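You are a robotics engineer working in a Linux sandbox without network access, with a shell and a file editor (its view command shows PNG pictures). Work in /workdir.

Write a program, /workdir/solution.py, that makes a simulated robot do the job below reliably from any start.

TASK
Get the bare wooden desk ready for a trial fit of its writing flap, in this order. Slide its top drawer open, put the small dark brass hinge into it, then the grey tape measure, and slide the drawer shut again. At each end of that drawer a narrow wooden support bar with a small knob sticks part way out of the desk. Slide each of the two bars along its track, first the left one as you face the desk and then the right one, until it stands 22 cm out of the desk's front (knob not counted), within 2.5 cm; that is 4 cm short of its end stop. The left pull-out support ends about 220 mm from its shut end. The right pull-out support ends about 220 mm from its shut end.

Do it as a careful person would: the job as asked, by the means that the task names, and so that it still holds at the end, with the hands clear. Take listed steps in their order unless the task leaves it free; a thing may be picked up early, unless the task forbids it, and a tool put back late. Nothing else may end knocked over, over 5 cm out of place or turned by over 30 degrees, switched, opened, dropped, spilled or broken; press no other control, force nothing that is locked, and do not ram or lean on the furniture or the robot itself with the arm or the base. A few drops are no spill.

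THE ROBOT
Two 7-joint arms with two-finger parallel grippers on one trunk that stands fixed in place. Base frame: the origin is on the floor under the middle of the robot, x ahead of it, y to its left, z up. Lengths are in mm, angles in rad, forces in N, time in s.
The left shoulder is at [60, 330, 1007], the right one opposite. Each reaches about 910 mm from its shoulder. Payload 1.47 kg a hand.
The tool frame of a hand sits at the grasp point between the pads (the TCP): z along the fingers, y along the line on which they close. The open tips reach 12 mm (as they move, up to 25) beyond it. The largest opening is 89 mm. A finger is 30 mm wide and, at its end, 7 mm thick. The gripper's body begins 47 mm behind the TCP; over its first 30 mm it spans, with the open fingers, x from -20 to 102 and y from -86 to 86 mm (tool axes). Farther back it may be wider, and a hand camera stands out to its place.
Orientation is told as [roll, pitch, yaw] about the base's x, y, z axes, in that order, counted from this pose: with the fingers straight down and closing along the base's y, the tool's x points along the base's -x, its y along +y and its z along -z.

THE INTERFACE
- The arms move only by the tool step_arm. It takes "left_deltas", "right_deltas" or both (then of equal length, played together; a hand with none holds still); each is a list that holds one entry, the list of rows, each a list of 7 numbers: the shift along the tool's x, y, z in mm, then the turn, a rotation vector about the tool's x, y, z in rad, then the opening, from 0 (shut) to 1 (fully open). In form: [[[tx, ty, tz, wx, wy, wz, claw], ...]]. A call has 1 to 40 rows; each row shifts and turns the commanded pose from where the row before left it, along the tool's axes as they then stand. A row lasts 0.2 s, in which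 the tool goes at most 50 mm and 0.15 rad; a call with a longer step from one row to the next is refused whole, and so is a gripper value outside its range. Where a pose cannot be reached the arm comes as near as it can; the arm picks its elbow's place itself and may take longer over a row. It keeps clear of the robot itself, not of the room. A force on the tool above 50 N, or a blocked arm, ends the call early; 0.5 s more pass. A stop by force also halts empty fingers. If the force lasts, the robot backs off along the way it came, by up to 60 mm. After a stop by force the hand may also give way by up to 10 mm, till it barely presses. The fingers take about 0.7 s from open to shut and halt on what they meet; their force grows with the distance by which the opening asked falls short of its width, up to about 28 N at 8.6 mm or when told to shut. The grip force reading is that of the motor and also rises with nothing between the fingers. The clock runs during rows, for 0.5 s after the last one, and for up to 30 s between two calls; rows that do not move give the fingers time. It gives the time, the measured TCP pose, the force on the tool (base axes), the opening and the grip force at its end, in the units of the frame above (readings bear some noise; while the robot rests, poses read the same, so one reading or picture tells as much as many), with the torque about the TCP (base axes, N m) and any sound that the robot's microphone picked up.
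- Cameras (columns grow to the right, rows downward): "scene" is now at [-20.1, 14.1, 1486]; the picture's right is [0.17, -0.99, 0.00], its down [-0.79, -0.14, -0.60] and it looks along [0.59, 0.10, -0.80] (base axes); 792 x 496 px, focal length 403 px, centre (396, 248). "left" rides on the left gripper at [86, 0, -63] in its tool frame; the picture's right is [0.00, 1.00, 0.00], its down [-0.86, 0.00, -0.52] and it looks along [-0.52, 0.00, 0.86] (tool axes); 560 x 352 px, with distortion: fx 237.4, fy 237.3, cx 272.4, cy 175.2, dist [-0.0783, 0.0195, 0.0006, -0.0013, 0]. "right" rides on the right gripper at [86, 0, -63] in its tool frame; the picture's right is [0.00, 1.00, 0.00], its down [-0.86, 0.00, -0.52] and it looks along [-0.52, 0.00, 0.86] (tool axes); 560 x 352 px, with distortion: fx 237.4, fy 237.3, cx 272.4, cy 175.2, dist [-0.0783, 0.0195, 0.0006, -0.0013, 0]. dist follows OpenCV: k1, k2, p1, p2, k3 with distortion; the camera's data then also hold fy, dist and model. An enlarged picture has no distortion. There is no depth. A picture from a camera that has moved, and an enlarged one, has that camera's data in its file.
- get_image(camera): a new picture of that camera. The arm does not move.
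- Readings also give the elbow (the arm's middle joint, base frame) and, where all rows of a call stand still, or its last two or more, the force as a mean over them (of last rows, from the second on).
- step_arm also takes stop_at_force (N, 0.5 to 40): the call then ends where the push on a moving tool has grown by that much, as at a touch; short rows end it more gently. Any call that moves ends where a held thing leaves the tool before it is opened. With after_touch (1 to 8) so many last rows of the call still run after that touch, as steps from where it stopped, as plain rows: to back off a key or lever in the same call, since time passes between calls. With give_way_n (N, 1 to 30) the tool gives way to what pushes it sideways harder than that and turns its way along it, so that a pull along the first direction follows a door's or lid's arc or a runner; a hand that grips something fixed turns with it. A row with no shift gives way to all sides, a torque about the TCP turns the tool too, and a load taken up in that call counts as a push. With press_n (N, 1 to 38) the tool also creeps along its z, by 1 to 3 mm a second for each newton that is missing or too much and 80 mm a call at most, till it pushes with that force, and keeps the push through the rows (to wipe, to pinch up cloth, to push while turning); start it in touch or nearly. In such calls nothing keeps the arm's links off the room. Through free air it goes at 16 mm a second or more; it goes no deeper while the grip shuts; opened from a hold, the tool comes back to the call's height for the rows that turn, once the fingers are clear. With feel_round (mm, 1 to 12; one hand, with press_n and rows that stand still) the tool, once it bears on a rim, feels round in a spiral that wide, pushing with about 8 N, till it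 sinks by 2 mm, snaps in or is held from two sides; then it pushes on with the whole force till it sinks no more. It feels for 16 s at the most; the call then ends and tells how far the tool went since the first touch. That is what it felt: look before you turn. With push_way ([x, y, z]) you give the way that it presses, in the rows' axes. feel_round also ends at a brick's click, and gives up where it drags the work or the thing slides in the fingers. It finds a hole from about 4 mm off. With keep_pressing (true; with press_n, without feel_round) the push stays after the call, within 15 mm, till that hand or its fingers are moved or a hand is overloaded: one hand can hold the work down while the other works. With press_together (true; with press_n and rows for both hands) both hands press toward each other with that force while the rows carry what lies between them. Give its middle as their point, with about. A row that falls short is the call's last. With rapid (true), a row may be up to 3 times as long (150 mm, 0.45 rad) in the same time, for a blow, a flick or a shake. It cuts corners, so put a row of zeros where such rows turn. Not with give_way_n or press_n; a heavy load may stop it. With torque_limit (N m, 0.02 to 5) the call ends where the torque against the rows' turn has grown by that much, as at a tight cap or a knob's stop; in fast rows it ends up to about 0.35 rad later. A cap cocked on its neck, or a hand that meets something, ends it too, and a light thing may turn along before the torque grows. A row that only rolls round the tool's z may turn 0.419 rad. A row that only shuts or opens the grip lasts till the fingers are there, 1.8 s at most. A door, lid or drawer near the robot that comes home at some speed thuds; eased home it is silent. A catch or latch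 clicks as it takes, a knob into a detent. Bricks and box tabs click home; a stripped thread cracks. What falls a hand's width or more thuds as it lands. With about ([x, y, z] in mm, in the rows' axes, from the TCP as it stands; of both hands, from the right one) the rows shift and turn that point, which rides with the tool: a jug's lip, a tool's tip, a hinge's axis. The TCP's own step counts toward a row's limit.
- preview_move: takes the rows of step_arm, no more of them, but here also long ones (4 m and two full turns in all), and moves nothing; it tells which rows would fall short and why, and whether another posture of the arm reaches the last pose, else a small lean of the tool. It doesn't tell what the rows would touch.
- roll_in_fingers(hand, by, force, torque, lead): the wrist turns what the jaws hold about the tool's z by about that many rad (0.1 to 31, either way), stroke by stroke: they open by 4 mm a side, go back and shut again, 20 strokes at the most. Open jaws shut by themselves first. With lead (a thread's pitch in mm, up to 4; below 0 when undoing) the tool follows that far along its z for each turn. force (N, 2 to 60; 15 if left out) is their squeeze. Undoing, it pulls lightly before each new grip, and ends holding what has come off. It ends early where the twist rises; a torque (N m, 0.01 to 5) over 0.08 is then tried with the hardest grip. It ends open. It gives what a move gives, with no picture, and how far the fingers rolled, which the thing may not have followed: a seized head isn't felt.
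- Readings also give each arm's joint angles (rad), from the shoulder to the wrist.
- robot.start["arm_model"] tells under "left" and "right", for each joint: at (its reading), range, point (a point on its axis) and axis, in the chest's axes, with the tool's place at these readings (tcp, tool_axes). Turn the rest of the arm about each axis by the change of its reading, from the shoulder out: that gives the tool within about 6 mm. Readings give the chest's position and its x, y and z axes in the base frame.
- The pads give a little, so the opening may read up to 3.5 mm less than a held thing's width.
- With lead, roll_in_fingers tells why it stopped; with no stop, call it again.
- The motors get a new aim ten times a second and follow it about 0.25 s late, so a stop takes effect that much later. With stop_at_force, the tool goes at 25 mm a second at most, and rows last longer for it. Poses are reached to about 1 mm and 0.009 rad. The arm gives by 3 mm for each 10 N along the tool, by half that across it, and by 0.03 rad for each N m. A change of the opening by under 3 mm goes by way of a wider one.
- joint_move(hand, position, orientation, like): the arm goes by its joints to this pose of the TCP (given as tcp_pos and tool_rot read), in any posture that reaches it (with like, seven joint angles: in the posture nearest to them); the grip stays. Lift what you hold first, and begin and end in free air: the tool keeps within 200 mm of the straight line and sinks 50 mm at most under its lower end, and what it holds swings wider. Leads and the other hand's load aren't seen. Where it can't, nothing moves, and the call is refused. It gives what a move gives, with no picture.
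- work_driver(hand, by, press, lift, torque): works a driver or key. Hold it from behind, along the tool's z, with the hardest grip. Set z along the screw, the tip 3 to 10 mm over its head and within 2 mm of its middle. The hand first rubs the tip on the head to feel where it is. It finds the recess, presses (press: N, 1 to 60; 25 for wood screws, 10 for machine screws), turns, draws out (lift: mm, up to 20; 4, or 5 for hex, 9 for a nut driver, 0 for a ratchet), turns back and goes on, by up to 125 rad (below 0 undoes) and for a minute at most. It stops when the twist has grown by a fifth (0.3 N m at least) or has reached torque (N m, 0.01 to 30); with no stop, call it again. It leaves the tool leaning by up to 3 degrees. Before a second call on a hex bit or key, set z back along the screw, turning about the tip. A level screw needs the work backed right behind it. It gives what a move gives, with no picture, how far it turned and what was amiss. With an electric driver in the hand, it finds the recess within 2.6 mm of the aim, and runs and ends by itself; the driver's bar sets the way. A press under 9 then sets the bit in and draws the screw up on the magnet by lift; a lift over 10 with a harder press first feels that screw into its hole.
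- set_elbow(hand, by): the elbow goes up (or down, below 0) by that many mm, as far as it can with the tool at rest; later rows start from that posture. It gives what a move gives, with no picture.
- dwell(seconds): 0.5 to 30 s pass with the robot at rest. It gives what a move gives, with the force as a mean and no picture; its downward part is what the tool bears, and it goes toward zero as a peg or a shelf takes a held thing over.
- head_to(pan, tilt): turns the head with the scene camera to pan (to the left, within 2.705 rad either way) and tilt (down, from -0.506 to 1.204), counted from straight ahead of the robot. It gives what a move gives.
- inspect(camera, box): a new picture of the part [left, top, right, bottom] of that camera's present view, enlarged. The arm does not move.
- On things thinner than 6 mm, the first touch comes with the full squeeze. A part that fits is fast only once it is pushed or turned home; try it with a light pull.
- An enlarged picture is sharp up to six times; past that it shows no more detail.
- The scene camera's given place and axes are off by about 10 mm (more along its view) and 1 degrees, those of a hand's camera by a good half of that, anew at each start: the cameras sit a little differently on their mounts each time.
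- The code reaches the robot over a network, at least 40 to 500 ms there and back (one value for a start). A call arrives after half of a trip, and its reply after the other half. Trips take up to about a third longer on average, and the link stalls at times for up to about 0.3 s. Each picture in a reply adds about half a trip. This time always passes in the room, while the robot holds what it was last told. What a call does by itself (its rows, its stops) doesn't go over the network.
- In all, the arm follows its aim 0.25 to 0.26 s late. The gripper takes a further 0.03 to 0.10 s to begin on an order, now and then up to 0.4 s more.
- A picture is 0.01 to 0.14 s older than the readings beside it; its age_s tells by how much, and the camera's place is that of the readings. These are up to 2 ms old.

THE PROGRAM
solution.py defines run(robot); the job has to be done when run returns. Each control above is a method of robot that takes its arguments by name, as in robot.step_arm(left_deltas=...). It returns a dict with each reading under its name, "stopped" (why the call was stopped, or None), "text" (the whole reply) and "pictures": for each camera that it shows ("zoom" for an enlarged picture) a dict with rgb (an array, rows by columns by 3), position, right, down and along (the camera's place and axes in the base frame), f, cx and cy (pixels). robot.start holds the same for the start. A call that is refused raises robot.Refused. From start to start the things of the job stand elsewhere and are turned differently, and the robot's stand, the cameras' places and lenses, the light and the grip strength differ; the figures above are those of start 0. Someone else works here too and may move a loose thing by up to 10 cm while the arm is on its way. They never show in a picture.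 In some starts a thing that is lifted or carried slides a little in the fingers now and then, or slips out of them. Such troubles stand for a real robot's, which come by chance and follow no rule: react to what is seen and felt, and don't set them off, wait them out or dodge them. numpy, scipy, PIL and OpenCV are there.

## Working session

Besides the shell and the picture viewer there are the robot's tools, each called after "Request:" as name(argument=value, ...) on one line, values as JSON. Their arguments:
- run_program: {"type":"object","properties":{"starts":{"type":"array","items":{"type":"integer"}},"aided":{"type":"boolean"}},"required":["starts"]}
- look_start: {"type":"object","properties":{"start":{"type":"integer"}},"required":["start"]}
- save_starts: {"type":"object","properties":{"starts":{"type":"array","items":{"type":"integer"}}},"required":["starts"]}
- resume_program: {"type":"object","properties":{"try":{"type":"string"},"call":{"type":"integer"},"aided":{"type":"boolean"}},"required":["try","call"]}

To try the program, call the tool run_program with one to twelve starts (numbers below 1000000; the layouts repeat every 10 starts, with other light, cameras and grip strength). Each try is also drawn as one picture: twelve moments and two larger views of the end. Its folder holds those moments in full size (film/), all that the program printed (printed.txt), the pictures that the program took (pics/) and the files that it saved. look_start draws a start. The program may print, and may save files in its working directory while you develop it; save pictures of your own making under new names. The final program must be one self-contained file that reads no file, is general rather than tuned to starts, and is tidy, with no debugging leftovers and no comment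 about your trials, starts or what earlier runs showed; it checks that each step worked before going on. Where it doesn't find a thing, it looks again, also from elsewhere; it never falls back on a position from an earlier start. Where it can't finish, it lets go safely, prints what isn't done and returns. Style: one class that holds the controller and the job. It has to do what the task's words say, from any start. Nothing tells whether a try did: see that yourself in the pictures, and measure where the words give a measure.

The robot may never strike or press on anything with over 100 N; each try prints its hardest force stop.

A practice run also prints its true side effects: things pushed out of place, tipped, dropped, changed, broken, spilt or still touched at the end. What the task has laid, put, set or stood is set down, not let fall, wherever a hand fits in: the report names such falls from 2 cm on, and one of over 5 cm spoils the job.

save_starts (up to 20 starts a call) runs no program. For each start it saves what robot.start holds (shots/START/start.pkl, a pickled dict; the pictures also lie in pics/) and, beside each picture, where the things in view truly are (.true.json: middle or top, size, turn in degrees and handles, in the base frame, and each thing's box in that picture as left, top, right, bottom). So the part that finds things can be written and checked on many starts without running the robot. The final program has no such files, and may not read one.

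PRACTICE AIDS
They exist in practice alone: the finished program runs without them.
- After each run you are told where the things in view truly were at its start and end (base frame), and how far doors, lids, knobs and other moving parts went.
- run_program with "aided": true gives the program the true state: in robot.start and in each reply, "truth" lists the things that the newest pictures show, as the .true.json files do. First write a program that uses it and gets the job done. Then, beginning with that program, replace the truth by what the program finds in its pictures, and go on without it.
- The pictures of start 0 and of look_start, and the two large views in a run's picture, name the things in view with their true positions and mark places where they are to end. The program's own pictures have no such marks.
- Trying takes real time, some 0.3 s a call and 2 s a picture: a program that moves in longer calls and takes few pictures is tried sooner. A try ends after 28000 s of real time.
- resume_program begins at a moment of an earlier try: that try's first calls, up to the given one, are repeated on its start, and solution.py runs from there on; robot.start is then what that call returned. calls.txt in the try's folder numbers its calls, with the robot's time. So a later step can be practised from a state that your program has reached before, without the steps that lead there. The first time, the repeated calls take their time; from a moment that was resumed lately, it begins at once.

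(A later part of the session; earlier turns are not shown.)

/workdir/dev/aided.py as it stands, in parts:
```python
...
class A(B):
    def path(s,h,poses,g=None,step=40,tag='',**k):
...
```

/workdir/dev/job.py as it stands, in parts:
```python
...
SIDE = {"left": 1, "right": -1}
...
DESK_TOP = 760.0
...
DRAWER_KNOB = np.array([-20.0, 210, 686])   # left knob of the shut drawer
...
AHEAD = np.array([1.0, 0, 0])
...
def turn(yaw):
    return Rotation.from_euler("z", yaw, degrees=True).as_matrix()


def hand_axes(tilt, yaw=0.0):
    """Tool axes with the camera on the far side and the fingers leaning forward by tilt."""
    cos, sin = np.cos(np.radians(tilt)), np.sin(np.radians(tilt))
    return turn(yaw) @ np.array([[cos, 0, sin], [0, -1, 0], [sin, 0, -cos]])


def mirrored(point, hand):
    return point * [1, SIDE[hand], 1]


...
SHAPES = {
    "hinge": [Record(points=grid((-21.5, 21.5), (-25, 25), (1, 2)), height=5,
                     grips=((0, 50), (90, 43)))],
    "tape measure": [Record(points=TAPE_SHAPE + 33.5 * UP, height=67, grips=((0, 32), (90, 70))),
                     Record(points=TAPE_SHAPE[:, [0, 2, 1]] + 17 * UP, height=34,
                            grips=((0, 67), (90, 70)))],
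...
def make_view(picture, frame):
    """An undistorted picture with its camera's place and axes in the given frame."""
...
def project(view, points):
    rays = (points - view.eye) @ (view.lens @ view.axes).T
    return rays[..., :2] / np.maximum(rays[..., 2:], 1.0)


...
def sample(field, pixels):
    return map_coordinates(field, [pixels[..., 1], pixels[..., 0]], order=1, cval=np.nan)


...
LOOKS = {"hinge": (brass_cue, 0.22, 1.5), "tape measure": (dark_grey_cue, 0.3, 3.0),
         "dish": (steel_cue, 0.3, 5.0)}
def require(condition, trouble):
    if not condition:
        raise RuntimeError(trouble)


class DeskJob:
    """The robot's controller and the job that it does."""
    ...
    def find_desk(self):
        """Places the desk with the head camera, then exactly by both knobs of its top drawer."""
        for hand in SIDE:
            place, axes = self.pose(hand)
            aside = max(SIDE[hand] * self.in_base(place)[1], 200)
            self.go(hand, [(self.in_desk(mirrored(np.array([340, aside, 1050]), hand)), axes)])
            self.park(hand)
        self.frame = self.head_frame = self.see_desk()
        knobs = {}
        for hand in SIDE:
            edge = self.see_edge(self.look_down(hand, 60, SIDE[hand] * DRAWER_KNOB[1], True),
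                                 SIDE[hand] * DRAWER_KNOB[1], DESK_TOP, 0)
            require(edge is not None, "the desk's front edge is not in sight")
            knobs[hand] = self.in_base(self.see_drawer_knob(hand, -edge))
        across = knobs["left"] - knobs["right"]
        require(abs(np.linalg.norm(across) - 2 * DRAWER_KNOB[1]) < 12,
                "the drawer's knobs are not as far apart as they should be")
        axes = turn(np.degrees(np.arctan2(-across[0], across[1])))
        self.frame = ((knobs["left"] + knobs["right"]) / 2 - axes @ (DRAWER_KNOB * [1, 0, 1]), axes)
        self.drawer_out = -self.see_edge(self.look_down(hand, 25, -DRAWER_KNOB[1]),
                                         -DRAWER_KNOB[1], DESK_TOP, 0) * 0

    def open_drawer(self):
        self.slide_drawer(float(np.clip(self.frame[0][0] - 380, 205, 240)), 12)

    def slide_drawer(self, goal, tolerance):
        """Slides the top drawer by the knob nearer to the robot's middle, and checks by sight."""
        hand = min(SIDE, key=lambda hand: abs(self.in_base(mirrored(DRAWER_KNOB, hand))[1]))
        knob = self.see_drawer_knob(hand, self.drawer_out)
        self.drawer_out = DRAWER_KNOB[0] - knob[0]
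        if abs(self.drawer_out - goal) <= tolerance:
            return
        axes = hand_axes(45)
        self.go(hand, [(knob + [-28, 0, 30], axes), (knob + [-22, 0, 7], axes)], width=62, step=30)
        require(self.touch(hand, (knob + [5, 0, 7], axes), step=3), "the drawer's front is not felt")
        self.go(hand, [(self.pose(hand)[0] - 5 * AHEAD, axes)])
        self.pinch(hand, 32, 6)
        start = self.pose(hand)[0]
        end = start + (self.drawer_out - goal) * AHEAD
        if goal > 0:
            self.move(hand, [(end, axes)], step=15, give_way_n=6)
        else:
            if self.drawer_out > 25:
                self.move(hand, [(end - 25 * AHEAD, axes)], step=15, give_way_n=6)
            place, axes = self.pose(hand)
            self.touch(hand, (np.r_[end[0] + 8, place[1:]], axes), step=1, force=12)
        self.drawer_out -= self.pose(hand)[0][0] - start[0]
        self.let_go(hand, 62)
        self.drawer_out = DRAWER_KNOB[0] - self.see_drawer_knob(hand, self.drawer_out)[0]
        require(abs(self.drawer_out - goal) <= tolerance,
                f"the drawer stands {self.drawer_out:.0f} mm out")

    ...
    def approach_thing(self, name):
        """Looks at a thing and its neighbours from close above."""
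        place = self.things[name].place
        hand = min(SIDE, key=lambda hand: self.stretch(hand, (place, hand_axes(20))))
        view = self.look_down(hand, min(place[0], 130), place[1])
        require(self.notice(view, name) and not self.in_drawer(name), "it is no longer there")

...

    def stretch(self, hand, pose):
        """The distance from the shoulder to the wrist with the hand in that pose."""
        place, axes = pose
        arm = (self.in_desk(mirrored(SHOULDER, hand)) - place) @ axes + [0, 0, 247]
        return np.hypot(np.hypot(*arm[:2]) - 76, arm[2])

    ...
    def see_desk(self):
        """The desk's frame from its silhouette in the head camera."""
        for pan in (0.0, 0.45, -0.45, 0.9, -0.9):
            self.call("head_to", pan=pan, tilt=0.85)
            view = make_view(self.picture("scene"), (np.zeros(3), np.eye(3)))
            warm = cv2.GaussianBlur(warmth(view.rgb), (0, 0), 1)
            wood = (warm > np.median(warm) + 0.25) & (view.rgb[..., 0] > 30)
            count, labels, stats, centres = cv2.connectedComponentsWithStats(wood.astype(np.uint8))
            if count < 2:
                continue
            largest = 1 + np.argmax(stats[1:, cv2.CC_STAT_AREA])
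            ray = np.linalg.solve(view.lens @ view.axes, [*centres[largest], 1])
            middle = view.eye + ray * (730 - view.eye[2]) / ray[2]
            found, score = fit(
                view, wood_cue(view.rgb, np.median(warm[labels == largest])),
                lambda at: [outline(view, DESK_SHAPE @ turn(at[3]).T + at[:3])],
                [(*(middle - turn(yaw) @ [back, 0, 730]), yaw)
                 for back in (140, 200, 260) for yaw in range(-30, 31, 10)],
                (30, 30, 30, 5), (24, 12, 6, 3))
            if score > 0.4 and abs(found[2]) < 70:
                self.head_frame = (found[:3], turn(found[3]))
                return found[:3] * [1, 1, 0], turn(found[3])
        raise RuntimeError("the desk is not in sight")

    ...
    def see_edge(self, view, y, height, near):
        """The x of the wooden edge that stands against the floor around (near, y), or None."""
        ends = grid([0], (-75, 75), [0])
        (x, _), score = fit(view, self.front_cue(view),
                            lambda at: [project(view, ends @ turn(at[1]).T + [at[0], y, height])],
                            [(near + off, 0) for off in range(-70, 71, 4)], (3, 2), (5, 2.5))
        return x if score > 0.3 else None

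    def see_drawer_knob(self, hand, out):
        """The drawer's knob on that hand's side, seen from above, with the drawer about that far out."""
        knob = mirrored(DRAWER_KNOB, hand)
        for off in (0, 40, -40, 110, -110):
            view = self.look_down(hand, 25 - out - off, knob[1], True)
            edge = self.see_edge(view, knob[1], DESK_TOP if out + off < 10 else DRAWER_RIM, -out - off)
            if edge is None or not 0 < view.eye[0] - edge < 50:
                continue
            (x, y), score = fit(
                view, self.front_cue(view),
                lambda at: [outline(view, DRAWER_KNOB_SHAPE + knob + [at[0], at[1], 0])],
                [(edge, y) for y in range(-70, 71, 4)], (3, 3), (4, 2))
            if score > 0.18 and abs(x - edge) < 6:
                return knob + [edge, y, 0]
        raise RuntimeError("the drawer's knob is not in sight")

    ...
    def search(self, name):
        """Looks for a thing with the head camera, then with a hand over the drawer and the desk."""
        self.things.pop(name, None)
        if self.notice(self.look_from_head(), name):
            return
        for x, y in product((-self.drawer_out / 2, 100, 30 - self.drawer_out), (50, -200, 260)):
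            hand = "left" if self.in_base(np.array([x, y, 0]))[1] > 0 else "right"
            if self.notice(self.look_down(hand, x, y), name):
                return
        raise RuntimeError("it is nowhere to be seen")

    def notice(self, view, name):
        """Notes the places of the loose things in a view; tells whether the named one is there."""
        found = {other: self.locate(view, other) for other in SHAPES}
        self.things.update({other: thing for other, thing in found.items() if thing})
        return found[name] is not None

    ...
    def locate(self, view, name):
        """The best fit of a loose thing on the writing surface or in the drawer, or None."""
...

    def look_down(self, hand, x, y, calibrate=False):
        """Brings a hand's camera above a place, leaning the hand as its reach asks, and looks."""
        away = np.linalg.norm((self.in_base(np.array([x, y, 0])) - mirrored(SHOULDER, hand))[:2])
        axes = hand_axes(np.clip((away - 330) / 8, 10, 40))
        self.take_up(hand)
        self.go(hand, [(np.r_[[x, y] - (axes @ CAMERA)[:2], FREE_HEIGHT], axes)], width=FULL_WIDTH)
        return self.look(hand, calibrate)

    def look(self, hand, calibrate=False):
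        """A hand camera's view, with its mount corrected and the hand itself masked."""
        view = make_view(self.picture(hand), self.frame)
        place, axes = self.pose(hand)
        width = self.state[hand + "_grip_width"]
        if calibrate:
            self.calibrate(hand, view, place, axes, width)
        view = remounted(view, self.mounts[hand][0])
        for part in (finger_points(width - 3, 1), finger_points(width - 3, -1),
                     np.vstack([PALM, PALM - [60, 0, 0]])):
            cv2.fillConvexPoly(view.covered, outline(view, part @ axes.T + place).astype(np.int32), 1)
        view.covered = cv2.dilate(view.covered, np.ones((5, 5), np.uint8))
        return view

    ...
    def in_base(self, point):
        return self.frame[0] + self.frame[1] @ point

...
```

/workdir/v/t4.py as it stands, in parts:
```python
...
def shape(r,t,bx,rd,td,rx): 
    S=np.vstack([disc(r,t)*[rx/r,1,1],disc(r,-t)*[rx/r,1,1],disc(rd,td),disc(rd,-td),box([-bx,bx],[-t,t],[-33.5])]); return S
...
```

```bash
cd /workdir && python - <<'EOF'
s=open('dev/job.py').read()
a=s.index('        self.frame = self.head_frame = self.see_desk()')
b=s.index('    def open_drawer(self):')
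s=s[:a]+'''        self.head_frame = self.see_desk()
        self.frame = (self.head_frame[0] * [1, 1, 0], self.head_frame[1])
        knobs = []
        for side in SIDE:
            knob = mirrored(DRAWER_KNOB, side)
            hand = self.nearer_hand(knob)
            edge = self.see_edge(self.look_down(hand, 60, knob[1]), knob[1], DESK_TOP, 0)
            require(edge is not None, "the desk's front edge is not in sight")
            self.frame = (self.in_base(edge * AHEAD), self.frame[1])
            knobs.append(self.in_base(self.see_drawer_knob(hand, knob, 0)))
        across = knobs[0] - knobs[1]
        require(abs(np.linalg.norm(across) - 2 * DRAWER_KNOB[1]) < 12,
                "the drawer's knobs are not as far apart as they should be")
        axes = turn(np.degrees(np.arctan2(-across[0], across[1])))
        self.frame = (np.mean(knobs, 0) - axes @ (DRAWER_KNOB * [1, 0, 1]), axes)

'''+s[b:]
s=s.replace('''        hand = min(SIDE, key=lambda hand: abs(self.in_base(mirrored(DRAWER_KNOB, hand))[1]))
        knob = self.see_drawer_knob(hand, self.drawer_out)
''','''        home = min((mirrored(DRAWER_KNOB, side) for side in SIDE),
                   key=lambda knob: abs(self.in_base(knob)[1]))
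        hand = self.nearer_hand(home)
        knob = self.see_drawer_knob(hand, home, self.drawer_out)
''')
s=s.replace("self.drawer_out = DRAWER_KNOB[0] - self.see_drawer_knob(hand, self.drawer_out)[0]","self.drawer_out = home[0] - self.see_drawer_knob(hand, home, self.drawer_out)[0]")
s=s.replace("self.drawer_out = DRAWER_KNOB[0] - knob[0]","self.drawer_out = home[0] - knob[0]")
s=s.replace('''    def see_drawer_knob(self, hand, out):
        """The drawer's knob on that hand's side, seen from above, with the drawer about that far out."""
        knob = mirrored(DRAWER_KNOB, hand)
''','''    def see_drawer_knob(self, hand, knob, out):
        """Where one of the drawer's knobs is, seen from above, with the drawer about that far out."""
''')
s=s.replace("self.look_down(hand, 25 - out - off, knob[1], True)","self.look_down(hand, 25 - out - off, knob[1])")
s=s.replace('''                self.head_frame = (found[:3], turn(found[3]))
                return found[:3] * [1, 1, 0], turn(found[3])''','''                return found[:3], turn(found[3])''')
s=s.replace('''        hand = min(SIDE, key=lambda hand: self.stretch(hand, (place, hand_axes(20))))
        view = self.look_down(hand, min(place[0], 130), place[1])''','''        view = self.look_down(self.nearer_hand(place), min(place[0], 130), place[1])''')
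s=s.replace('''            hand = "left" if self.in_base(np.array([x, y, 0]))[1] > 0 else "right"
            if self.notice(self.look_down(hand, x, y), name):''','''            if self.notice(self.look_down(self.nearer_hand(np.array([x, y, 0])), x, y), name):''')
s=s.replace("def look_down(self, hand, x, y, calibrate=False):","def look_down(self, hand, x, y):")
s=s.replace("return self.look(hand, calibrate)","return self.look(hand, calibrate=True)")
s=s.replace('''    def stretch(self, hand, pose):''','''    def nearer_hand(self, point):
        return "left" if self.in_base(point)[1] > 0 else "right"

    def stretch(self, hand, pose):''')
open('dev/job.py','w').write(s)
EOF
cat > dev/fake.py <<'EOF'
import sys, glob, pickle, time
sys.path.insert(0,'/workdir/dev')
import job
from job import *
np.set_printoptions(precision=1,suppress=True,linewidth=200)
def load(f): return pickle.load(open(f,'rb'))
class Fake:
    class Refused(Exception): pass
    def __init__(s,p): s.p=p; s.start=p['st']
    def head_to(s,**k): return {}
    def get_image(s,camera): return {**s.p['st'],'pictures':{camera:s.p}}
    def preview_move(s,**k): return {'text':'every row is in reach'}
def origin(p):
    d=p['truth']['top desk drawer']; m=np.array(d['handles']).mean(0); return np.array([m[0]+20+d['now'],m[1],0])
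def hand_of(p):
    st=p['st']; return min(SIDE,key=lambda h:np.linalg.norm(np.array(st[h+'_tcp_pos'])-p['position']))
def truth(p,name,o):
    t=p['truth'].get({'hinge':'brass hinge'}.get(name,name))
    if t is None:
        t=[v for k,v in p['truth'].items() if name in k]
        if not t: return None
        t=t[0]
    c=np.array(t['centre'],float)-o
    y=t.get('yaw',0) or 0
    if name=='hinge': c=c-10*np.array([np.cos(np.radians(y)),np.sin(np.radians(y)),0])
    return c,y
def draw(v,lines,s=1):
    im=cv2.resize(v.rgb.clip(0,255).astype(np.uint8)[:,:,::-1].copy(),None,fx=s,fy=s,interpolation=cv2.INTER_CUBIC)
    for l in lines: cv2.polylines(im,[np.int32(((l+.5)*s-.5)*16)],False,(0,255,0),1,cv2.LINE_AA,4)
    return im
def sheet(ims,cols,out='/workdir/v/a.png'):
    h=max(i.shape[0] for i in ims); w=max(i.shape[1] for i in ims); M=np.zeros(((len(ims)+cols-1)//cols*h,cols*w,3),np.uint8)
    for k,i in enumerate(ims): M[k//cols*h:k//cols*h+i.shape[0],k%cols*w:k%cols*w+i.shape[1]]=i
    cv2.imwrite(out,M)
EOF
cat > v/u1.py <<'EOF'
import sys; sys.path.insert(0,'/workdir/dev')
from fake import *
p=load('runs/008_start20/ovz.pkl'); print(p['truth'].keys()); print({k:v for k,v in p['truth'].items() if 'dish' in k})
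for d in sorted(glob.glob('runs/008_start2*')):
    p=load(d+'/ov.pkl'); J=DeskJob(Fake(p)); o=origin(p)
    t=time.time(); J.head_frame=J.see_desk(); print(d,'desk',J.head_frame[0]-o,'%.1fs'%(time.time()-t))
    for n in ('ovz','h0_scz','t0_scz','inz'):
        p=load(d+'/'+n+'.pkl'); J.drawer_out=p['truth']['top desk drawer']['now']
        v=make_view(p,J.head_frame); s='  %-7s'%n
        for name in SHAPES:
            old=LOOKS[name]; LOOKS[name]=(old[0],0,old[2]); t=time.time()
            f=J.locate(v,name); LOOKS[name]=old; tr=truth(p,name,o)
            if f is None: s+=f' | {name[:4]} none'; continue
            s+=f' | {name[:4]} {f.score:.2f} z{f.place[2]:.0f} h{f.shape.height}'
            s+=f' e{(f.place-tr[0])[:2]} y{(f.yaw-tr[1]+90)%180-90:.0f} tz{tr[0][2]:.0f}' if tr else f' @{f.place[:2]} (not in truth)'
            s+=' %.1fs'%(time.time()-t)
        print(s)
EOF
python v/u1.py
```

```text
dict_keys(['top desk drawer', 'brass hinge', 'tape measure', 'left pull-out support', 'right pull-out support', 'dusty shelf board', 'steel parts dish'])
{'steel parts dish': {'name': 'steel parts dish', 'centre': [745.0, 462.0, 781.0], 'size': [150.0, 146.0, 42.0], 'yaw': 180.0, 'tilt': 0, 'foot_top_z': [760.0, 802.0]}}
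runs/008_start20 desk [-21.8 -11.9 -29.5] 0.1s
  ovz     | hing 0.25 z760 h5 e[20.6 -4.9] y54 tz762 0.3s | tape 0.70 z760 h67 e[3.7 6.4] y4 tz793 0.3s | dish 0.56 z760 h84 e[6.4 3. ] y16 tz781 0.1s
  h0_scz  | hing 0.22 z760 h5 e[12.9  1.9] y79 tz762 0.2s | tape 0.70 z760 h67 e[3.5 6.4] y4 tz793 0.4s | dish 0.55 z760 h84 e[7.4 3.3] y15 tz781 0.2s
  t0_scz  | hing 0.29 z642 h5 e[-1.2 10.1] y78 tz645 0.3s | tape 0.70 z760 h67 e[3.5 6.4] y4 tz793 0.3s | dish 0.55 z760 h84 e[7.2 3.2] y16 tz781 0.1s
  inz     | hing 0.29 z642 h5 e[-0.8  9.4] y82 tz645 0.4s | tape 0.52 z642 h67 e[ 4.6 10.2] y2 tz676 0.3s | dish 0.55 z760 h84 e[7.2 3.1] y15 tz781 0.1s
runs/008_start21 desk [16.8 10.2 17.8] 0.1s
  ovz     | hing 0.25 z760 h5 e[-1.4 -5.4] y75 tz762 0.2s | tape 0.70 z760 h67 e[-11.7  -2.7] y4 tz793 0.5s | dish 0.47 z760 h84 @[ 98.3 246.3] (not in truth) 0.1s
  h0_scz  | hing 0.24 z760 h5 e[-7.9  0.8] y-23 tz762 0.2s | tape 0.69 z760 h67 e[-11.9  -2.7] y4 tz793 0.5s | dish 0.49 z760 h84 @[100.4 247. ] (not in truth) 0.1s
  t0_scz  | hing 0.28 z642 h5 e[-10.5  -4.7] y-2 tz645 0.3s | tape 0.70 z760 h67 e[-11.8  -2.8] y4 tz793 0.5s | dish 0.49 z760 h84 e[-6.5 -2.7] y12 tz781 0.1s
  inz     | hing 0.27 z642 h5 e[-13.1  -4.3] y86 tz645 0.4s | tape 0.55 z642 h67 e[ 0.4 -2.1] y4 tz676 0.4s | dish 0.48 z760 h84 e[-8.1 -3.7] y12 tz781 0.1s
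runs/008_start22 desk [ 17.8  18.  -12.7] 0.1s
  ovz     | hing 0.23 z760 h5 e[-0.9  3.8] y-21 tz762 0.2s | tape 0.73 z760 h67 e[-4.   0.2] y1 tz793 0.3s | dish 0.50 z760 h84 @[103.2 248.1] (not in truth) 0.1s
  h0_scz  | hing 0.22 z760 h5 e[ 3.  -1.4] y69 tz762 0.2s | tape 0.72 z760 h67 e[-4.2  0.2] y0 tz793 0.5s | dish 0.50 z760 h84 @[103.9 248.4] (not in truth) 0.1s
  t0_scz  | hing 0.25 z642 h5 e[-7.6 -0. ] y78 tz645 0.3s | tape 0.72 z760 h67 e[-3.8  0.2] y1 tz793 0.3s | dish 0.50 z760 h84 e[-2.9 -1.4] y20 tz781 0.1s
  inz     | hing 0.25 z642 h5 e[-4.2 -1.4] y-0 tz645 0.4s | tape 0.64 z642 h67 e[-0.7 -0.3] y-0 tz676 0.3s | dish 0.50 z760 h84 e[-3.3 -1.7] y7 tz781 0.2s
runs/008_start23 desk [  6.7 -26.    9. ] 0.1s
  ovz     | hing 0.25 z760 h5 e[-2.3  9.3] y-26 tz762 0.2s | tape 0.75 z760 h67 e[-6.4  5.1] y0 tz793 0.5s | dish 0.51 z760 h84 e[-5.2  1.2] y42 tz781 0.1s
  h0_scz  | hing 0.23 z760 h5 e[-3.1  9.7] y-25 tz762 0.2s | tape 0.74 z760 h67 e[-6.3  5.1] y0 tz793 0.5s | dish 0.51 z760 h84 e[-4.2  1.3] y24 tz781 0.1s
  t0_scz  | hing 0.31 z642 h5 e[-3.4  6.3] y-1 tz645 0.3s | tape 0.74 z760 h67 e[-6.6  5. ] y-0 tz793 0.5s | dish 0.51 z760 h84 e[-4.3  1.5] y32 tz781 0.1s
  inz     | hing 0.33 z642 h5 e[-4.6  6.1] y-1 tz645 0.4s | tape 0.54 z642 h67 e[7.1 7.6] y1 tz676 0.5s | dish 0.51 z760 h84 e[-4.5  1.1] y26 tz781 0.1s
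runs/008_start24 desk [  6.3 -11.1  -9.3] 0.1s
  ovz     | hing 0.20 z760 h5 e[ 8.7 -4.1] y59 tz762 0.2s | tape 0.69 z760 h67 e[-0.  -2.6] y-2 tz793 0.5s | dish 0.51 z760 h84 e[-1.3 -2.5] y27 tz781 0.1s
  h0_scz  | hing 0.18 z760 h5 e[ 9.5 -2.7] y65 tz762 0.2s | tape 0.69 z760 h67 e[-0.  -2.6] y-2 tz793 0.5s | dish 0.52 z760 h84 e[-0.4 -2.4] y38 tz781 0.1s
  t0_scz  | hing 0.35 z642 h5 e[ 1.8 -1.9] y-3 tz645 0.3s | tape 0.69 z760 h67 e[ 0.  -2.7] y-2 tz793 0.5s | dish 0.51 z760 h84 e[-0.4 -2.6] y20 tz781 0.1s
  inz     | hing 0.35 z642 h5 e[ 1.9 -1.9] y-3 tz645 0.4s | tape 0.59 z642 h67 e[-0.1 -3.4] y-1 tz676 0.5s | dish 0.52 z760 h84 e[-0.9 -2.4] y21 tz781 0.1s
runs/008_start25 desk [  1.1 -14.1  12.9] 0.1s
  ovz     | hing 0.20 z760 h5 e[-1.1  5.1] y-25 tz762 0.2s | tape 0.61 z760 h67 e[-5.4  3.6] y9 tz793 0.5s | dish 0.55 z760 h84 e[-3.3 -1.1] y17 tz781 0.1s
  h0_scz  | hing 0.20 z760 h5 e[ 2.  -0.3] y70 tz762 0.2s | tape 0.61 z760 h67 e[-5.5  3.5] y9 tz793 0.5s | dish 0.55 z760 h84 e[-3.  -0.6] y16 tz781 0.1s
  t0_scz  | hing 0.27 z642 h5 e[-4.5  1.3] y-0 tz645 0.3s | tape 0.61 z760 h67 e[-5.5  3.6] y10 tz793 0.5s | dish 0.55 z760 h84 e[-3.1 -0.8] y16 tz781 0.1s
  inz     | hing 0.26 z642 h5 e[-4.5  0.7] y3 tz645 0.4s | tape 0.41 z642 h67 e[-5.2  3.8] y11 tz676 0.5s | dish 0.54 z760 h84 e[-3.  -0.7] y16 tz781 0.1s
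runs/008_start26 desk [ 8.4 25.5  1.8] 0.1s
  ovz     | hing 0.19 z760 h5 e[ 7.8 -4.7] y66 tz762 0.2s | tape 0.60 z760 h67 e[-1.8 -0.5] y7 tz793 0.5s | dish 0.53 z760 h84 @[104.9 246.8] (not in truth) 0.1s
  h0_scz  | hing 0.18 z760 h5 e[ 6.8 -5.3] y59 tz762 0.2s | tape 0.60 z760 h67 e[-1.8 -0.5] y7 tz793 0.5s | dish 0.53 z760 h84 @[106.2 247. ] (not in truth) 0.1s
  t0_scz  | hing 0.21 z760 h5 e[-0.5 -7.3] y71 tz762 0.2s | tape 0.59 z760 h67 e[-1.8 -0.5] y7 tz793 0.5s | dish 0.54 z760 h84 e[-0.6 -2.8] y17 tz781 0.1s
  inz     | hing 0.21 z760 h5 e[ 0.6 -7.7] y82 tz762 0.3s | tape 0.48 z642 h67 e[ 0.  -3.1] y9 tz676 0.5s | dish 0.54 z760 h84 e[-0.8 -2.9] y22 tz781 0.1s
runs/008_start27 desk [  0.2   4.3 -18.1] 0.1s
  ovz     | hing 0.25 z760 h5 e[-0.2  2.6] y-22 tz762 0.2s | tape 0.72 z760 h67 e[-1.7 -3.6] y0 tz793 0.3s | dish 0.51 z760 h84 @[103.9 246.6] (not in truth) 0.1s
  h0_scz  | hing 0.25 z760 h5 e[ 6.9 -4.7] y80 tz762 0.2s | tape 0.72 z760 h67 e[-1.6 -3.5] y0 tz793 0.3s | dish 0.50 z760 h84 e[-2.9 -3.2] y24 tz781 0.1s
  t0_scz  | hing 0.22 z760 h5 e[-6.6 -6.3] y77 tz762 0.2s | tape 0.73 z760 h67 e[-2.  -3.1] y-1 tz793 0.3s | dish 0.51 z760 h84 e[-2.8 -3.3] y24 tz781 0.1s
  inz     | hing 0.25 z760 h5 e[-6.9 -6. ] y76 tz762 0.3s | tape 0.66 z642 h67 e[ 2.4 -5.1] y1 tz676 0.3s | dish 0.50 z760 h84 e[-2.6 -3.5] y35 tz781 0.1s
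runs/008_start28 desk [15.8 25.2  0.5] 0.1s
  ovz     | hing 0.23 z760 h5 e[-6.7 -5. ] y1 tz762 0.2s | tape 0.74 z760 h67 e[-9.  -4.6] y1 tz793 0.3s | dish 0.45 z760 h84 e[-10.6  -6.1] y27 tz781 0.1s
  h0_scz  | hing 0.25 z760 h5 e[-6.  -4.4] y-1 tz762 0.2s | tape 0.74 z760 h67 e[-9.  -4.5] y1 tz793 0.3s | dish 0.45 z760 h84 e[-9.2 -5.5] y25 tz781 0.1s
  t0_scz  | hing 0.30 z642 h5 e[-7.9 -8.1] y3 tz645 0.3s | tape 0.74 z760 h67 e[-8.9 -4.6] y1 tz793 0.3s | dish 0.45 z760 h84 e[-9.7 -5.5] y24 tz781 0.1s
  inz     | hing 0.30 z642 h5 e[-8.1 -7.4] y1 tz645 0.4s | tape 0.55 z642 h67 e[-7.1 -6.1] y1 tz676 0.3s | dish 0.45 z760 h84 e[-9.4 -5.4] y24 tz781 0.2s
runs/008_start29 desk [  3.4 -23.7   7.8] 0.1s
  ovz     | hing 0.20 z760 h5 e[2.3 0.3] y68 tz762 0.3s | tape 0.63 z760 h67 e[-8.  6.] y7 tz793 0.5s | dish 0.57 z760 h84 e[-5.1 -0.1] y5 tz781 0.1s
  h0_scz  | hing 0.17 z760 h5 e[ 1.7 -0.2] y63 tz762 0.2s | tape 0.62 z760 h67 e[-8.   6.1] y7 tz793 0.5s | dish 0.57 z760 h84 e[-4.7  0.1] y5 tz781 0.1s
  t0_scz  | hing 0.28 z642 h5 e[9.7 5.6] y88 tz645 0.3s | tape 0.63 z760 h67 e[-8.  6.] y7 tz793 0.5s | dish 0.56 z760 h84 e[-4.8  0. ] y5 tz781 0.1s
  inz     | hing 0.30 z642 h5 e[-9.6  6.7] y78 tz645 0.4s | tape 0.48 z642 h67 e[-8.1  8.7] y6 tz676 0.4s | dish 0.57 z760 h84 e[-4.9 -0.1] y5 tz781 0.1s
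```

```bash
cd /workdir && cat > v/u2.py <<'EOF'
import sys; sys.path.insert(0,'/workdir/dev')
from fake import *
import collections
ALL=[]
old=DeskJob.fit_thing
def ft(*a):
    r=old(*a); ALL.append(r); return r
DeskJob.fit_thing=staticmethod(ft)
res=collections.defaultdict(list)
for d in sorted(glob.glob('runs/008_start2*')+glob.glob('runs/010_start*')+['runs/012_start20']):
    fs=sorted(glob.glob(d+'/*.pkl'))
    if not fs: continue
    p=load(fs[0]); o=origin(p); J=DeskJob(Fake(p)); J.frame=(o,np.eye(3))
    if glob.glob(d+'/ov.pkl'):
        J.robot.p=load(d+'/ov.pkl'); J.head_frame=J.see_desk()
    for f in fs:
        n=f.split('/')[-1][:-4]; p=load(f); J.robot.p=p
        if p.get('dist') is not None and p['st'][hand_of(p)+'_grip_width']>87: J.look(hand_of(p),True)
    for f in fs:
        n=f.split('/')[-1][:-4]; p=load(f); J.robot.p=p; J.drawer_out=p['truth']['top desk drawer']['now']
        if n.endswith('z'): v=make_view(p,J.head_frame); kind='zoom'
        elif p.get('dist') is not None and n[-2:] not in('_g','_l') and not (n[0] in 'ht' and n[1] in '012' and n[-1]=='d') and not n.startswith('drag'): v=J.look(hand_of(p)); kind=n.replace('1','0').replace('2','0')
        else: continue
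        for name in SHAPES:
            ALL.clear(); J.locate(v,name); tr=truth(p,name,o)
            c=tr[0] if tr else np.array([107,250,781.])
            z=760 if c[2]>750 else 642
            good=[a for a in ALL if np.linalg.norm((a.place-c)[:2])<30 and a.place[2]==z]; bad=[a for a in ALL if not any(a is g for g in good)]
            g=max(good,key=lambda a:a.score,default=None); b=max(bad,key=lambda a:a.score,default=None)
            px=project(v,c); vis=sample(v.covered.astype(float),px[None])[0]==0
            res[kind,name].append(dict(f=f,z=z,vis=vis,good=g,bad=b,truth=tr))
pickle.dump(dict(res),open('v/u2.pkl','wb'))
EOF
time python v/u2.py
cat > v/u3.py <<'EOF'
import sys; sys.path.insert(0,'/workdir/dev')
from fake import *
res=load('v/u2.pkl')
for (kind,name),L in sorted(res.items(),key=lambda k:(k[0][1],k[0][0])):
    s='%-12s %-5s'%(kind,name[:5])
    for z in (760,642):
        V=[r for r in L if r['vis'] and r['z']==z]; G=[r for r in V if r['good']]
        if not G: continue
        sc=[r['good'].score for r in G]; e=[np.linalg.norm((r['good'].place-r['truth'][0])[:2]) for r in G if r['truth']] or [0]
        y=[abs((r['good'].yaw-r['truth'][1]+90)%180-90) for r in G if r['truth']] or [0]
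        s+=f' z{z} {len(G)}/{len(V)} sc {min(sc):.2f}-{np.median(sc):.2f} e {np.median(e):.1f}/{max(e):.1f} y {np.median(y):.0f}/{max(y):.0f}'
    B=sorted([r['bad'].score for r in L if r['bad']])[::-1]
    print(s,'| false',np.round(B[:3],2).tolist())
EOF
python v/u3.py
```

```text
bar_left_a   dish  | false []
bar_left_b   dish  | false []
bar_left_e   dish  | false []
bar_right_a  dish  | false []
bar_right_b  dish  | false []
bar_right_e  dish  | false []
h0_a         dish  z760 12/12 sc 0.31-0.44 e 3.1/4.3 y 8/23 | false [0.14, 0.13, 0.12]
h0_b         dish  z760 12/12 sc 0.19-0.24 e 2.6/9.1 y 10/22 | false [0.12, 0.11, 0.11]
h0_c         dish  z760 2/2 sc 0.14-0.15 e 3.8/4.3 y 7/11 | false [0.11, 0.1, 0.09]
h0_e         dish  | false []
h_b          dish  | false [0.08, 0.07, 0.07]
h_d          dish  z760 12/12 sc 0.46-0.52 e 2.9/4.5 y 10/24 | false [0.11, 0.11, 0.11]
hov0         dish  z760 3/3 sc 0.18-0.19 e 6.9/8.2 y 16/24 | false [0.18, 0.17, 0.12]
hov00        dish  z760 1/1 sc 0.28-0.28 e 7.0/7.0 y 8/8 | false [0.12]
hov3         dish  z760 1/1 sc 0.34-0.34 e 4.1/4.1 y 19/19 | false [0.09]
hov4         dish  z760 1/1 sc 0.22-0.22 e 7.5/7.5 y 10/10 | false [0.05]
hov5         dish  z760 1/1 sc 0.33-0.33 e 6.1/6.1 y 1/1 | false [0.11]
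hov6         dish  z760 1/1 sc 0.17-0.17 e 9.3/9.3 y 10/10 | false [0.11]
hov7         dish  z760 1/1 sc 0.20-0.20 e 6.5/6.5 y 6/6 | false [0.16]
hov8         dish  z760 1/1 sc 0.32-0.32 e 6.4/6.4 y 14/14 | false [0.13]
hov9         dish  z760 1/1 sc 0.22-0.22 e 7.3/7.3 y 16/16 | false [0.09]
knob_a       dish  | false [0.13, 0.13, 0.1]
knob_b       dish  | false [0.04]
knob_c       dish  | false [0.15, 0.13, 0.13]
re           dish  | false [0.08]
t0_a         dish  z760 6/6 sc 0.25-0.28 e 3.9/5.5 y 6/21 | false [0.13, 0.12, 0.12]
t0_b         dish  | false [0.12, 0.12, 0.12]
t0_c         dish  | false [0.12, 0.1, 0.09]
t0_e         dish  | false [0.15, 0.14, 0.13]
t_a          dish  z760 12/12 sc 0.27-0.35 e 3.0/5.7 y 7/16 | false [0.13, 0.1, 0.1]
t_b          dish  | false [0.08, 0.07, 0.07]
t_c          dish  | false [0.07, 0.07, 0.06]
t_d          dish  z760 8/8 sc 0.27-0.28 e 3.0/5.5 y 3/17 | false [0.12, 0.1, 0.1]
tmp          dish  z760 1/1 sc 0.24-0.24 e 5.2/5.2 y 9/9 | false [0.07]
try0         dish  | false [0.09, 0.08, 0.07]
try00        dish  z760 1/1 sc 0.16-0.16 e 7.1/7.1 y 11/11 | false [0.08]
try3         dish  z760 1/1 sc 0.27-0.27 e 5.2/5.2 y 19/19 | false [0.07]
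try4         dish  z760 1/1 sc 0.24-0.24 e 5.2/5.2 y 5/5 | false [0.08]
try5         dish  | false [0.06]
try6         dish  z760 1/1 sc 0.15-0.15 e 9.2/9.2 y 13/13 | false [0.08]
try7         dish  | false [0.08]
try8         dish  | false [0.08]
try9         dish  | false [0.08]
zoom         dish  z760 90/90 sc 0.45-0.51 e 4.5/12.5 y 20/42 | false [0.22, 0.22, 0.22]
bar_left_a   hinge | false []
bar_left_b   hinge | false []
bar_left_e   hinge | false []
bar_right_a  hinge | false []
bar_right_b  hinge | false []
bar_right_e  hinge | false []
h0_a         hinge z760 14/14 sc 0.24-0.34 e 1.5/3.1 y 0/1 z642 2/2 sc 0.38-0.39 e 1.9/1.9 y 0/1 | false [0.11, 0.1, 0.1]
h0_b         hinge z760 14/14 sc 0.23-0.37 e 1.3/3.6 y 0/2 z642 2/2 sc 0.41-0.42 e 1.7/2.1 y 0/1 | false [0.11, 0.1, 0.1]
h0_c         hinge z760 14/14 sc 0.22-0.46 e 1.0/8.1 y 0/8 z642 2/2 sc 0.43-0.44 e 1.6/1.8 y 0/0 | false [0.1, 0.09, 0.08]
h0_e         hinge z642 7/7 sc 0.49-0.53 e 1.5/3.1 y 0/1 | false []
h_b          hinge z760 12/12 sc 0.42-0.47 e 0.7/1.6 y 0/1 | false [0.07, 0.04, 0.04]
h_d          hinge z760 12/12 sc 0.31-0.34 e 1.2/1.8 y 1/1 | false [0.11, 0.11, 0.1]
hov0         hinge z760 3/3 sc 0.46-0.46 e 2.7/3.1 y 0/1 | false [0.09, 0.08]
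hov00        hinge z760 1/1 sc 0.48-0.48 e 2.6/2.6 y 1/1 | false [0.07]
hov3         hinge z760 1/1 sc 0.49-0.49 e 2.8/2.8 y 0/0 | false [0.08]
hov4         hinge z760 1/1 sc 0.51-0.51 e 3.7/3.7 y 0/0 | false [0.08]
hov5         hinge z760 1/1 sc 0.46-0.46 e 2.6/2.6 y 1/1 | false [0.08]
hov6         hinge z760 1/1 sc 0.48-0.48 e 2.8/2.8 y 0/0 | false [0.08]
hov7         hinge z760 1/1 sc 0.47-0.47 e 2.5/2.5 y 0/0 | false []
hov8         hinge z760 1/1 sc 0.48-0.48 e 2.8/2.8 y 1/1 | false [0.07]
hov9         hinge z760 1/1 sc 0.52-0.52 e 2.9/2.9 y 0/0 | false [0.08]
knob_a       hinge z760 1/1 sc 0.19-0.19 e 1.9/1.9 y 0/0 | false [0.07, 0.07, 0.06]
knob_b       hinge | false [0.1, 0.1, 0.08]
knob_c       hinge z642 1/1 sc 0.53-0.53 e 4.5/4.5 y 0/0 | false [0.12, 0.1, 0.1]
re           hinge z760 1/1 sc 0.22-0.22 e 26.1/26.1 y 89/89 | false []
t0_a         hinge z760 2/2 sc 0.31-0.33 e 1.3/1.8 y 0/0 z642 8/8 sc 0.25-0.36 e 4.6/6.6 y 2/87 | false [0.09, 0.09, 0.08]
t0_b         hinge z760 2/2 sc 0.33-0.37 e 1.2/1.9 y 0/1 z642 8/8 sc 0.20-0.33 e 5.2/10.1 y 3/87 | false [0.11, 0.1, 0.09]
t0_c         hinge z760 2/2 sc 0.34-0.37 e 1.2/1.7 y 0/0 z642 2/2 sc 0.18-0.20 e 5.2/6.0 y 2/3 | false [0.12, 0.1, 0.1]
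t0_e         hinge z642 8/8 sc 0.30-0.43 e 2.4/5.2 y 0/1 | false [0.19, 0.19, 0.19]
t_a          hinge z760 12/12 sc 0.25-0.30 e 1.6/2.6 y 1/1 | false [0.08, 0.08, 0.08]
t_b          hinge z760 12/12 sc 0.24-0.30 e 1.4/4.1 y 1/2 | false [0.07, 0.06, 0.06]
t_c          hinge z760 12/12 sc 0.24-0.31 e 1.5/4.8 y 1/1 | false [0.08, 0.07, 0.07]
t_d          hinge z760 12/12 sc 0.26-0.32 e 1.3/3.2 y 1/1 | false [0.08, 0.08, 0.07]
tmp          hinge | false [0.07]
try0         hinge z760 3/3 sc 0.13-0.24 e 13.8/20.3 y 37/90 | false [0.05, 0.05, 0.04]
try00        hinge z760 1/1 sc 0.22-0.22 e 6.8/6.8 y 89/89 | false [0.05]
try3         hinge z760 1/1 sc 0.22-0.22 e 6.8/6.8 y 90/90 | false []
try4         hinge z760 1/1 sc 0.20-0.20 e 3.7/3.7 y 16/16 | false [0.06]
try5         hinge | false [0.05]
try6         hinge | false []
try7         hinge z760 1/1 sc 0.25-0.25 e 11.6/11.6 y 88/88 | false [0.07]
try8         hinge z760 1/1 sc 0.16-0.16 e 16.1/16.1 y 66/66 | false [0.06]
try9         hinge z760 1/1 sc 0.23-0.23 e 4.5/4.5 y 88/88 | false [0.06]
zoom         hinge z760 56/56 sc 0.16-0.22 e 6.9/21.2 y 66/82 z642 18/34 sc 0.25-0.29 e 9.8/13.8 y 3/88 | false [0.22, 0.22, 0.22]
bar_left_a   tape  | false []
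bar_left_b   tape  | false []
bar_left_e   tape  | false []
bar_right_a  tape  | false []
bar_right_b  tape  | false []
bar_right_e  tape  | false []
h0_a         tape  z760 14/14 sc 0.15-0.43 e 3.3/14.9 y 1/89 | false [0.19, 0.18, 0.18]
h0_b         tape  z760 10/10 sc 0.27-0.37 e 4.8/6.5 y 2/68 | false [0.18, 0.17, 0.14]
h0_c         tape  z760 12/12 sc 0.09-0.14 e 10.8/15.9 y 12/83 | false [0.17, 0.15, 0.09]
h0_e         tape  | false [0.12, 0.12, 0.11]
h_b          tape  z760 12/12 sc 0.17-0.18 e 11.6/13.2 y 9/84 | false []
h_d          tape  z760 12/12 sc 0.35-0.43 e 1.9/3.4 y 2/90 | false [0.3, 0.21, 0.18]
hov0         tape  z760 3/3 sc 0.23-0.23 e 13.2/14.3 y 9/15 | false [0.24, 0.18, 0.14]
hov00        tape  z760 1/1 sc 0.31-0.31 e 2.3/2.3 y 6/6 | false [0.14]
hov3         tape  z760 1/1 sc 0.35-0.35 e 13.8/13.8 y 6/6 | false [0.19]
hov4         tape  z760 1/1 sc 0.36-0.36 e 0.6/0.6 y 10/10 | false [0.14]
hov5         tape  z760 1/1 sc 0.28-0.28 e 13.0/13.0 y 8/8 | false [0.24]
hov6         tape  z760 1/1 sc 0.41-0.41 e 14.4/14.4 y 73/73 | false [0.05]
hov7         tape  z760 1/1 sc 0.21-0.21 e 10.8/10.8 y 14/14 | false [0.05]
hov8         tape  z760 1/1 sc 0.29-0.29 e 1.7/1.7 y 7/7 | false [0.18]
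hov9         tape  z760 1/1 sc 0.40-0.40 e 11.4/11.4 y 6/6 | false [0.09]
knob_a       tape  | false [0.04]
knob_b       tape  | false []
knob_c       tape  z642 7/7 sc 0.18-0.24 e 10.9/20.0 y 8/74 | false [0.2]
re           tape  | false [0.08]
t0_a         tape  z760 10/10 sc 0.68-0.70 e 2.5/3.5 y 0/1 | false [0.2, 0.19, 0.18]
t0_b         tape  z760 10/10 sc 0.68-0.70 e 2.0/3.3 y 0/1 | false [0.14, 0.12, 0.12]
t0_c         tape  z760 10/10 sc 0.63-0.69 e 1.4/2.7 y 0/1 | false [0.1]
t0_e         tape  z642 10/10 sc 0.61-0.64 e 2.5/4.4 y 1/1 | false [0.1, 0.1, 0.1]
t_a          tape  z760 12/12 sc 0.69-0.70 e 1.5/2.8 y 0/1 | false [0.22, 0.21, 0.2]
t_b          tape  z760 12/12 sc 0.66-0.70 e 1.3/2.2 y 0/1 | false [0.23, 0.22, 0.2]
t_c          tape  z760 12/12 sc 0.48-0.59 e 1.3/2.6 y 0/1 | false []
t_d          tape  z760 12/12 sc 0.69-0.71 e 1.4/2.6 y 0/1 | false [0.27, 0.2, 0.19]
tmp          tape  z760 1/1 sc 0.24-0.24 e 3.5/3.5 y 13/13 | false [0.02]
try0         tape  z760 1/3 sc 0.18-0.18 e 12.6/12.6 y 63/63 | false [0.18, 0.09, 0.09]
try00        tape  z760 1/1 sc 0.18-0.18 e 12.4/12.4 y 79/79 | false []
try3         tape  z760 1/1 sc 0.25-0.25 e 13.9/13.9 y 87/87 | false [0.14]
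try4         tape  z760 1/1 sc 0.35-0.35 e 1.7/1.7 y 18/18 | false [0.08]
try5         tape  z760 1/1 sc 0.22-0.22 e 16.8/16.8 y 2/2 | false []
try6         tape  z760 1/1 sc 0.32-0.32 e 5.7/5.7 y 11/11 | false [0.1]
try7         tape  | false [0.11]
try8         tape  z760 1/1 sc 0.20-0.20 e 14.0/14.0 y 8/8 | false []
try9         tape  z760 1/1 sc 0.35-0.35 e 2.9/2.9 y 13/13 | false []
zoom         tape  z760 60/60 sc 0.58-0.71 e 5.2/13.8 y 2/10 z642 10/30 sc 0.41-0.54 e 6.0/11.9 y 1/11 | false [0.33, 0.32, 0.32]
real	3m3.317s
user	3m2.424s
sys	0m1.096s
```

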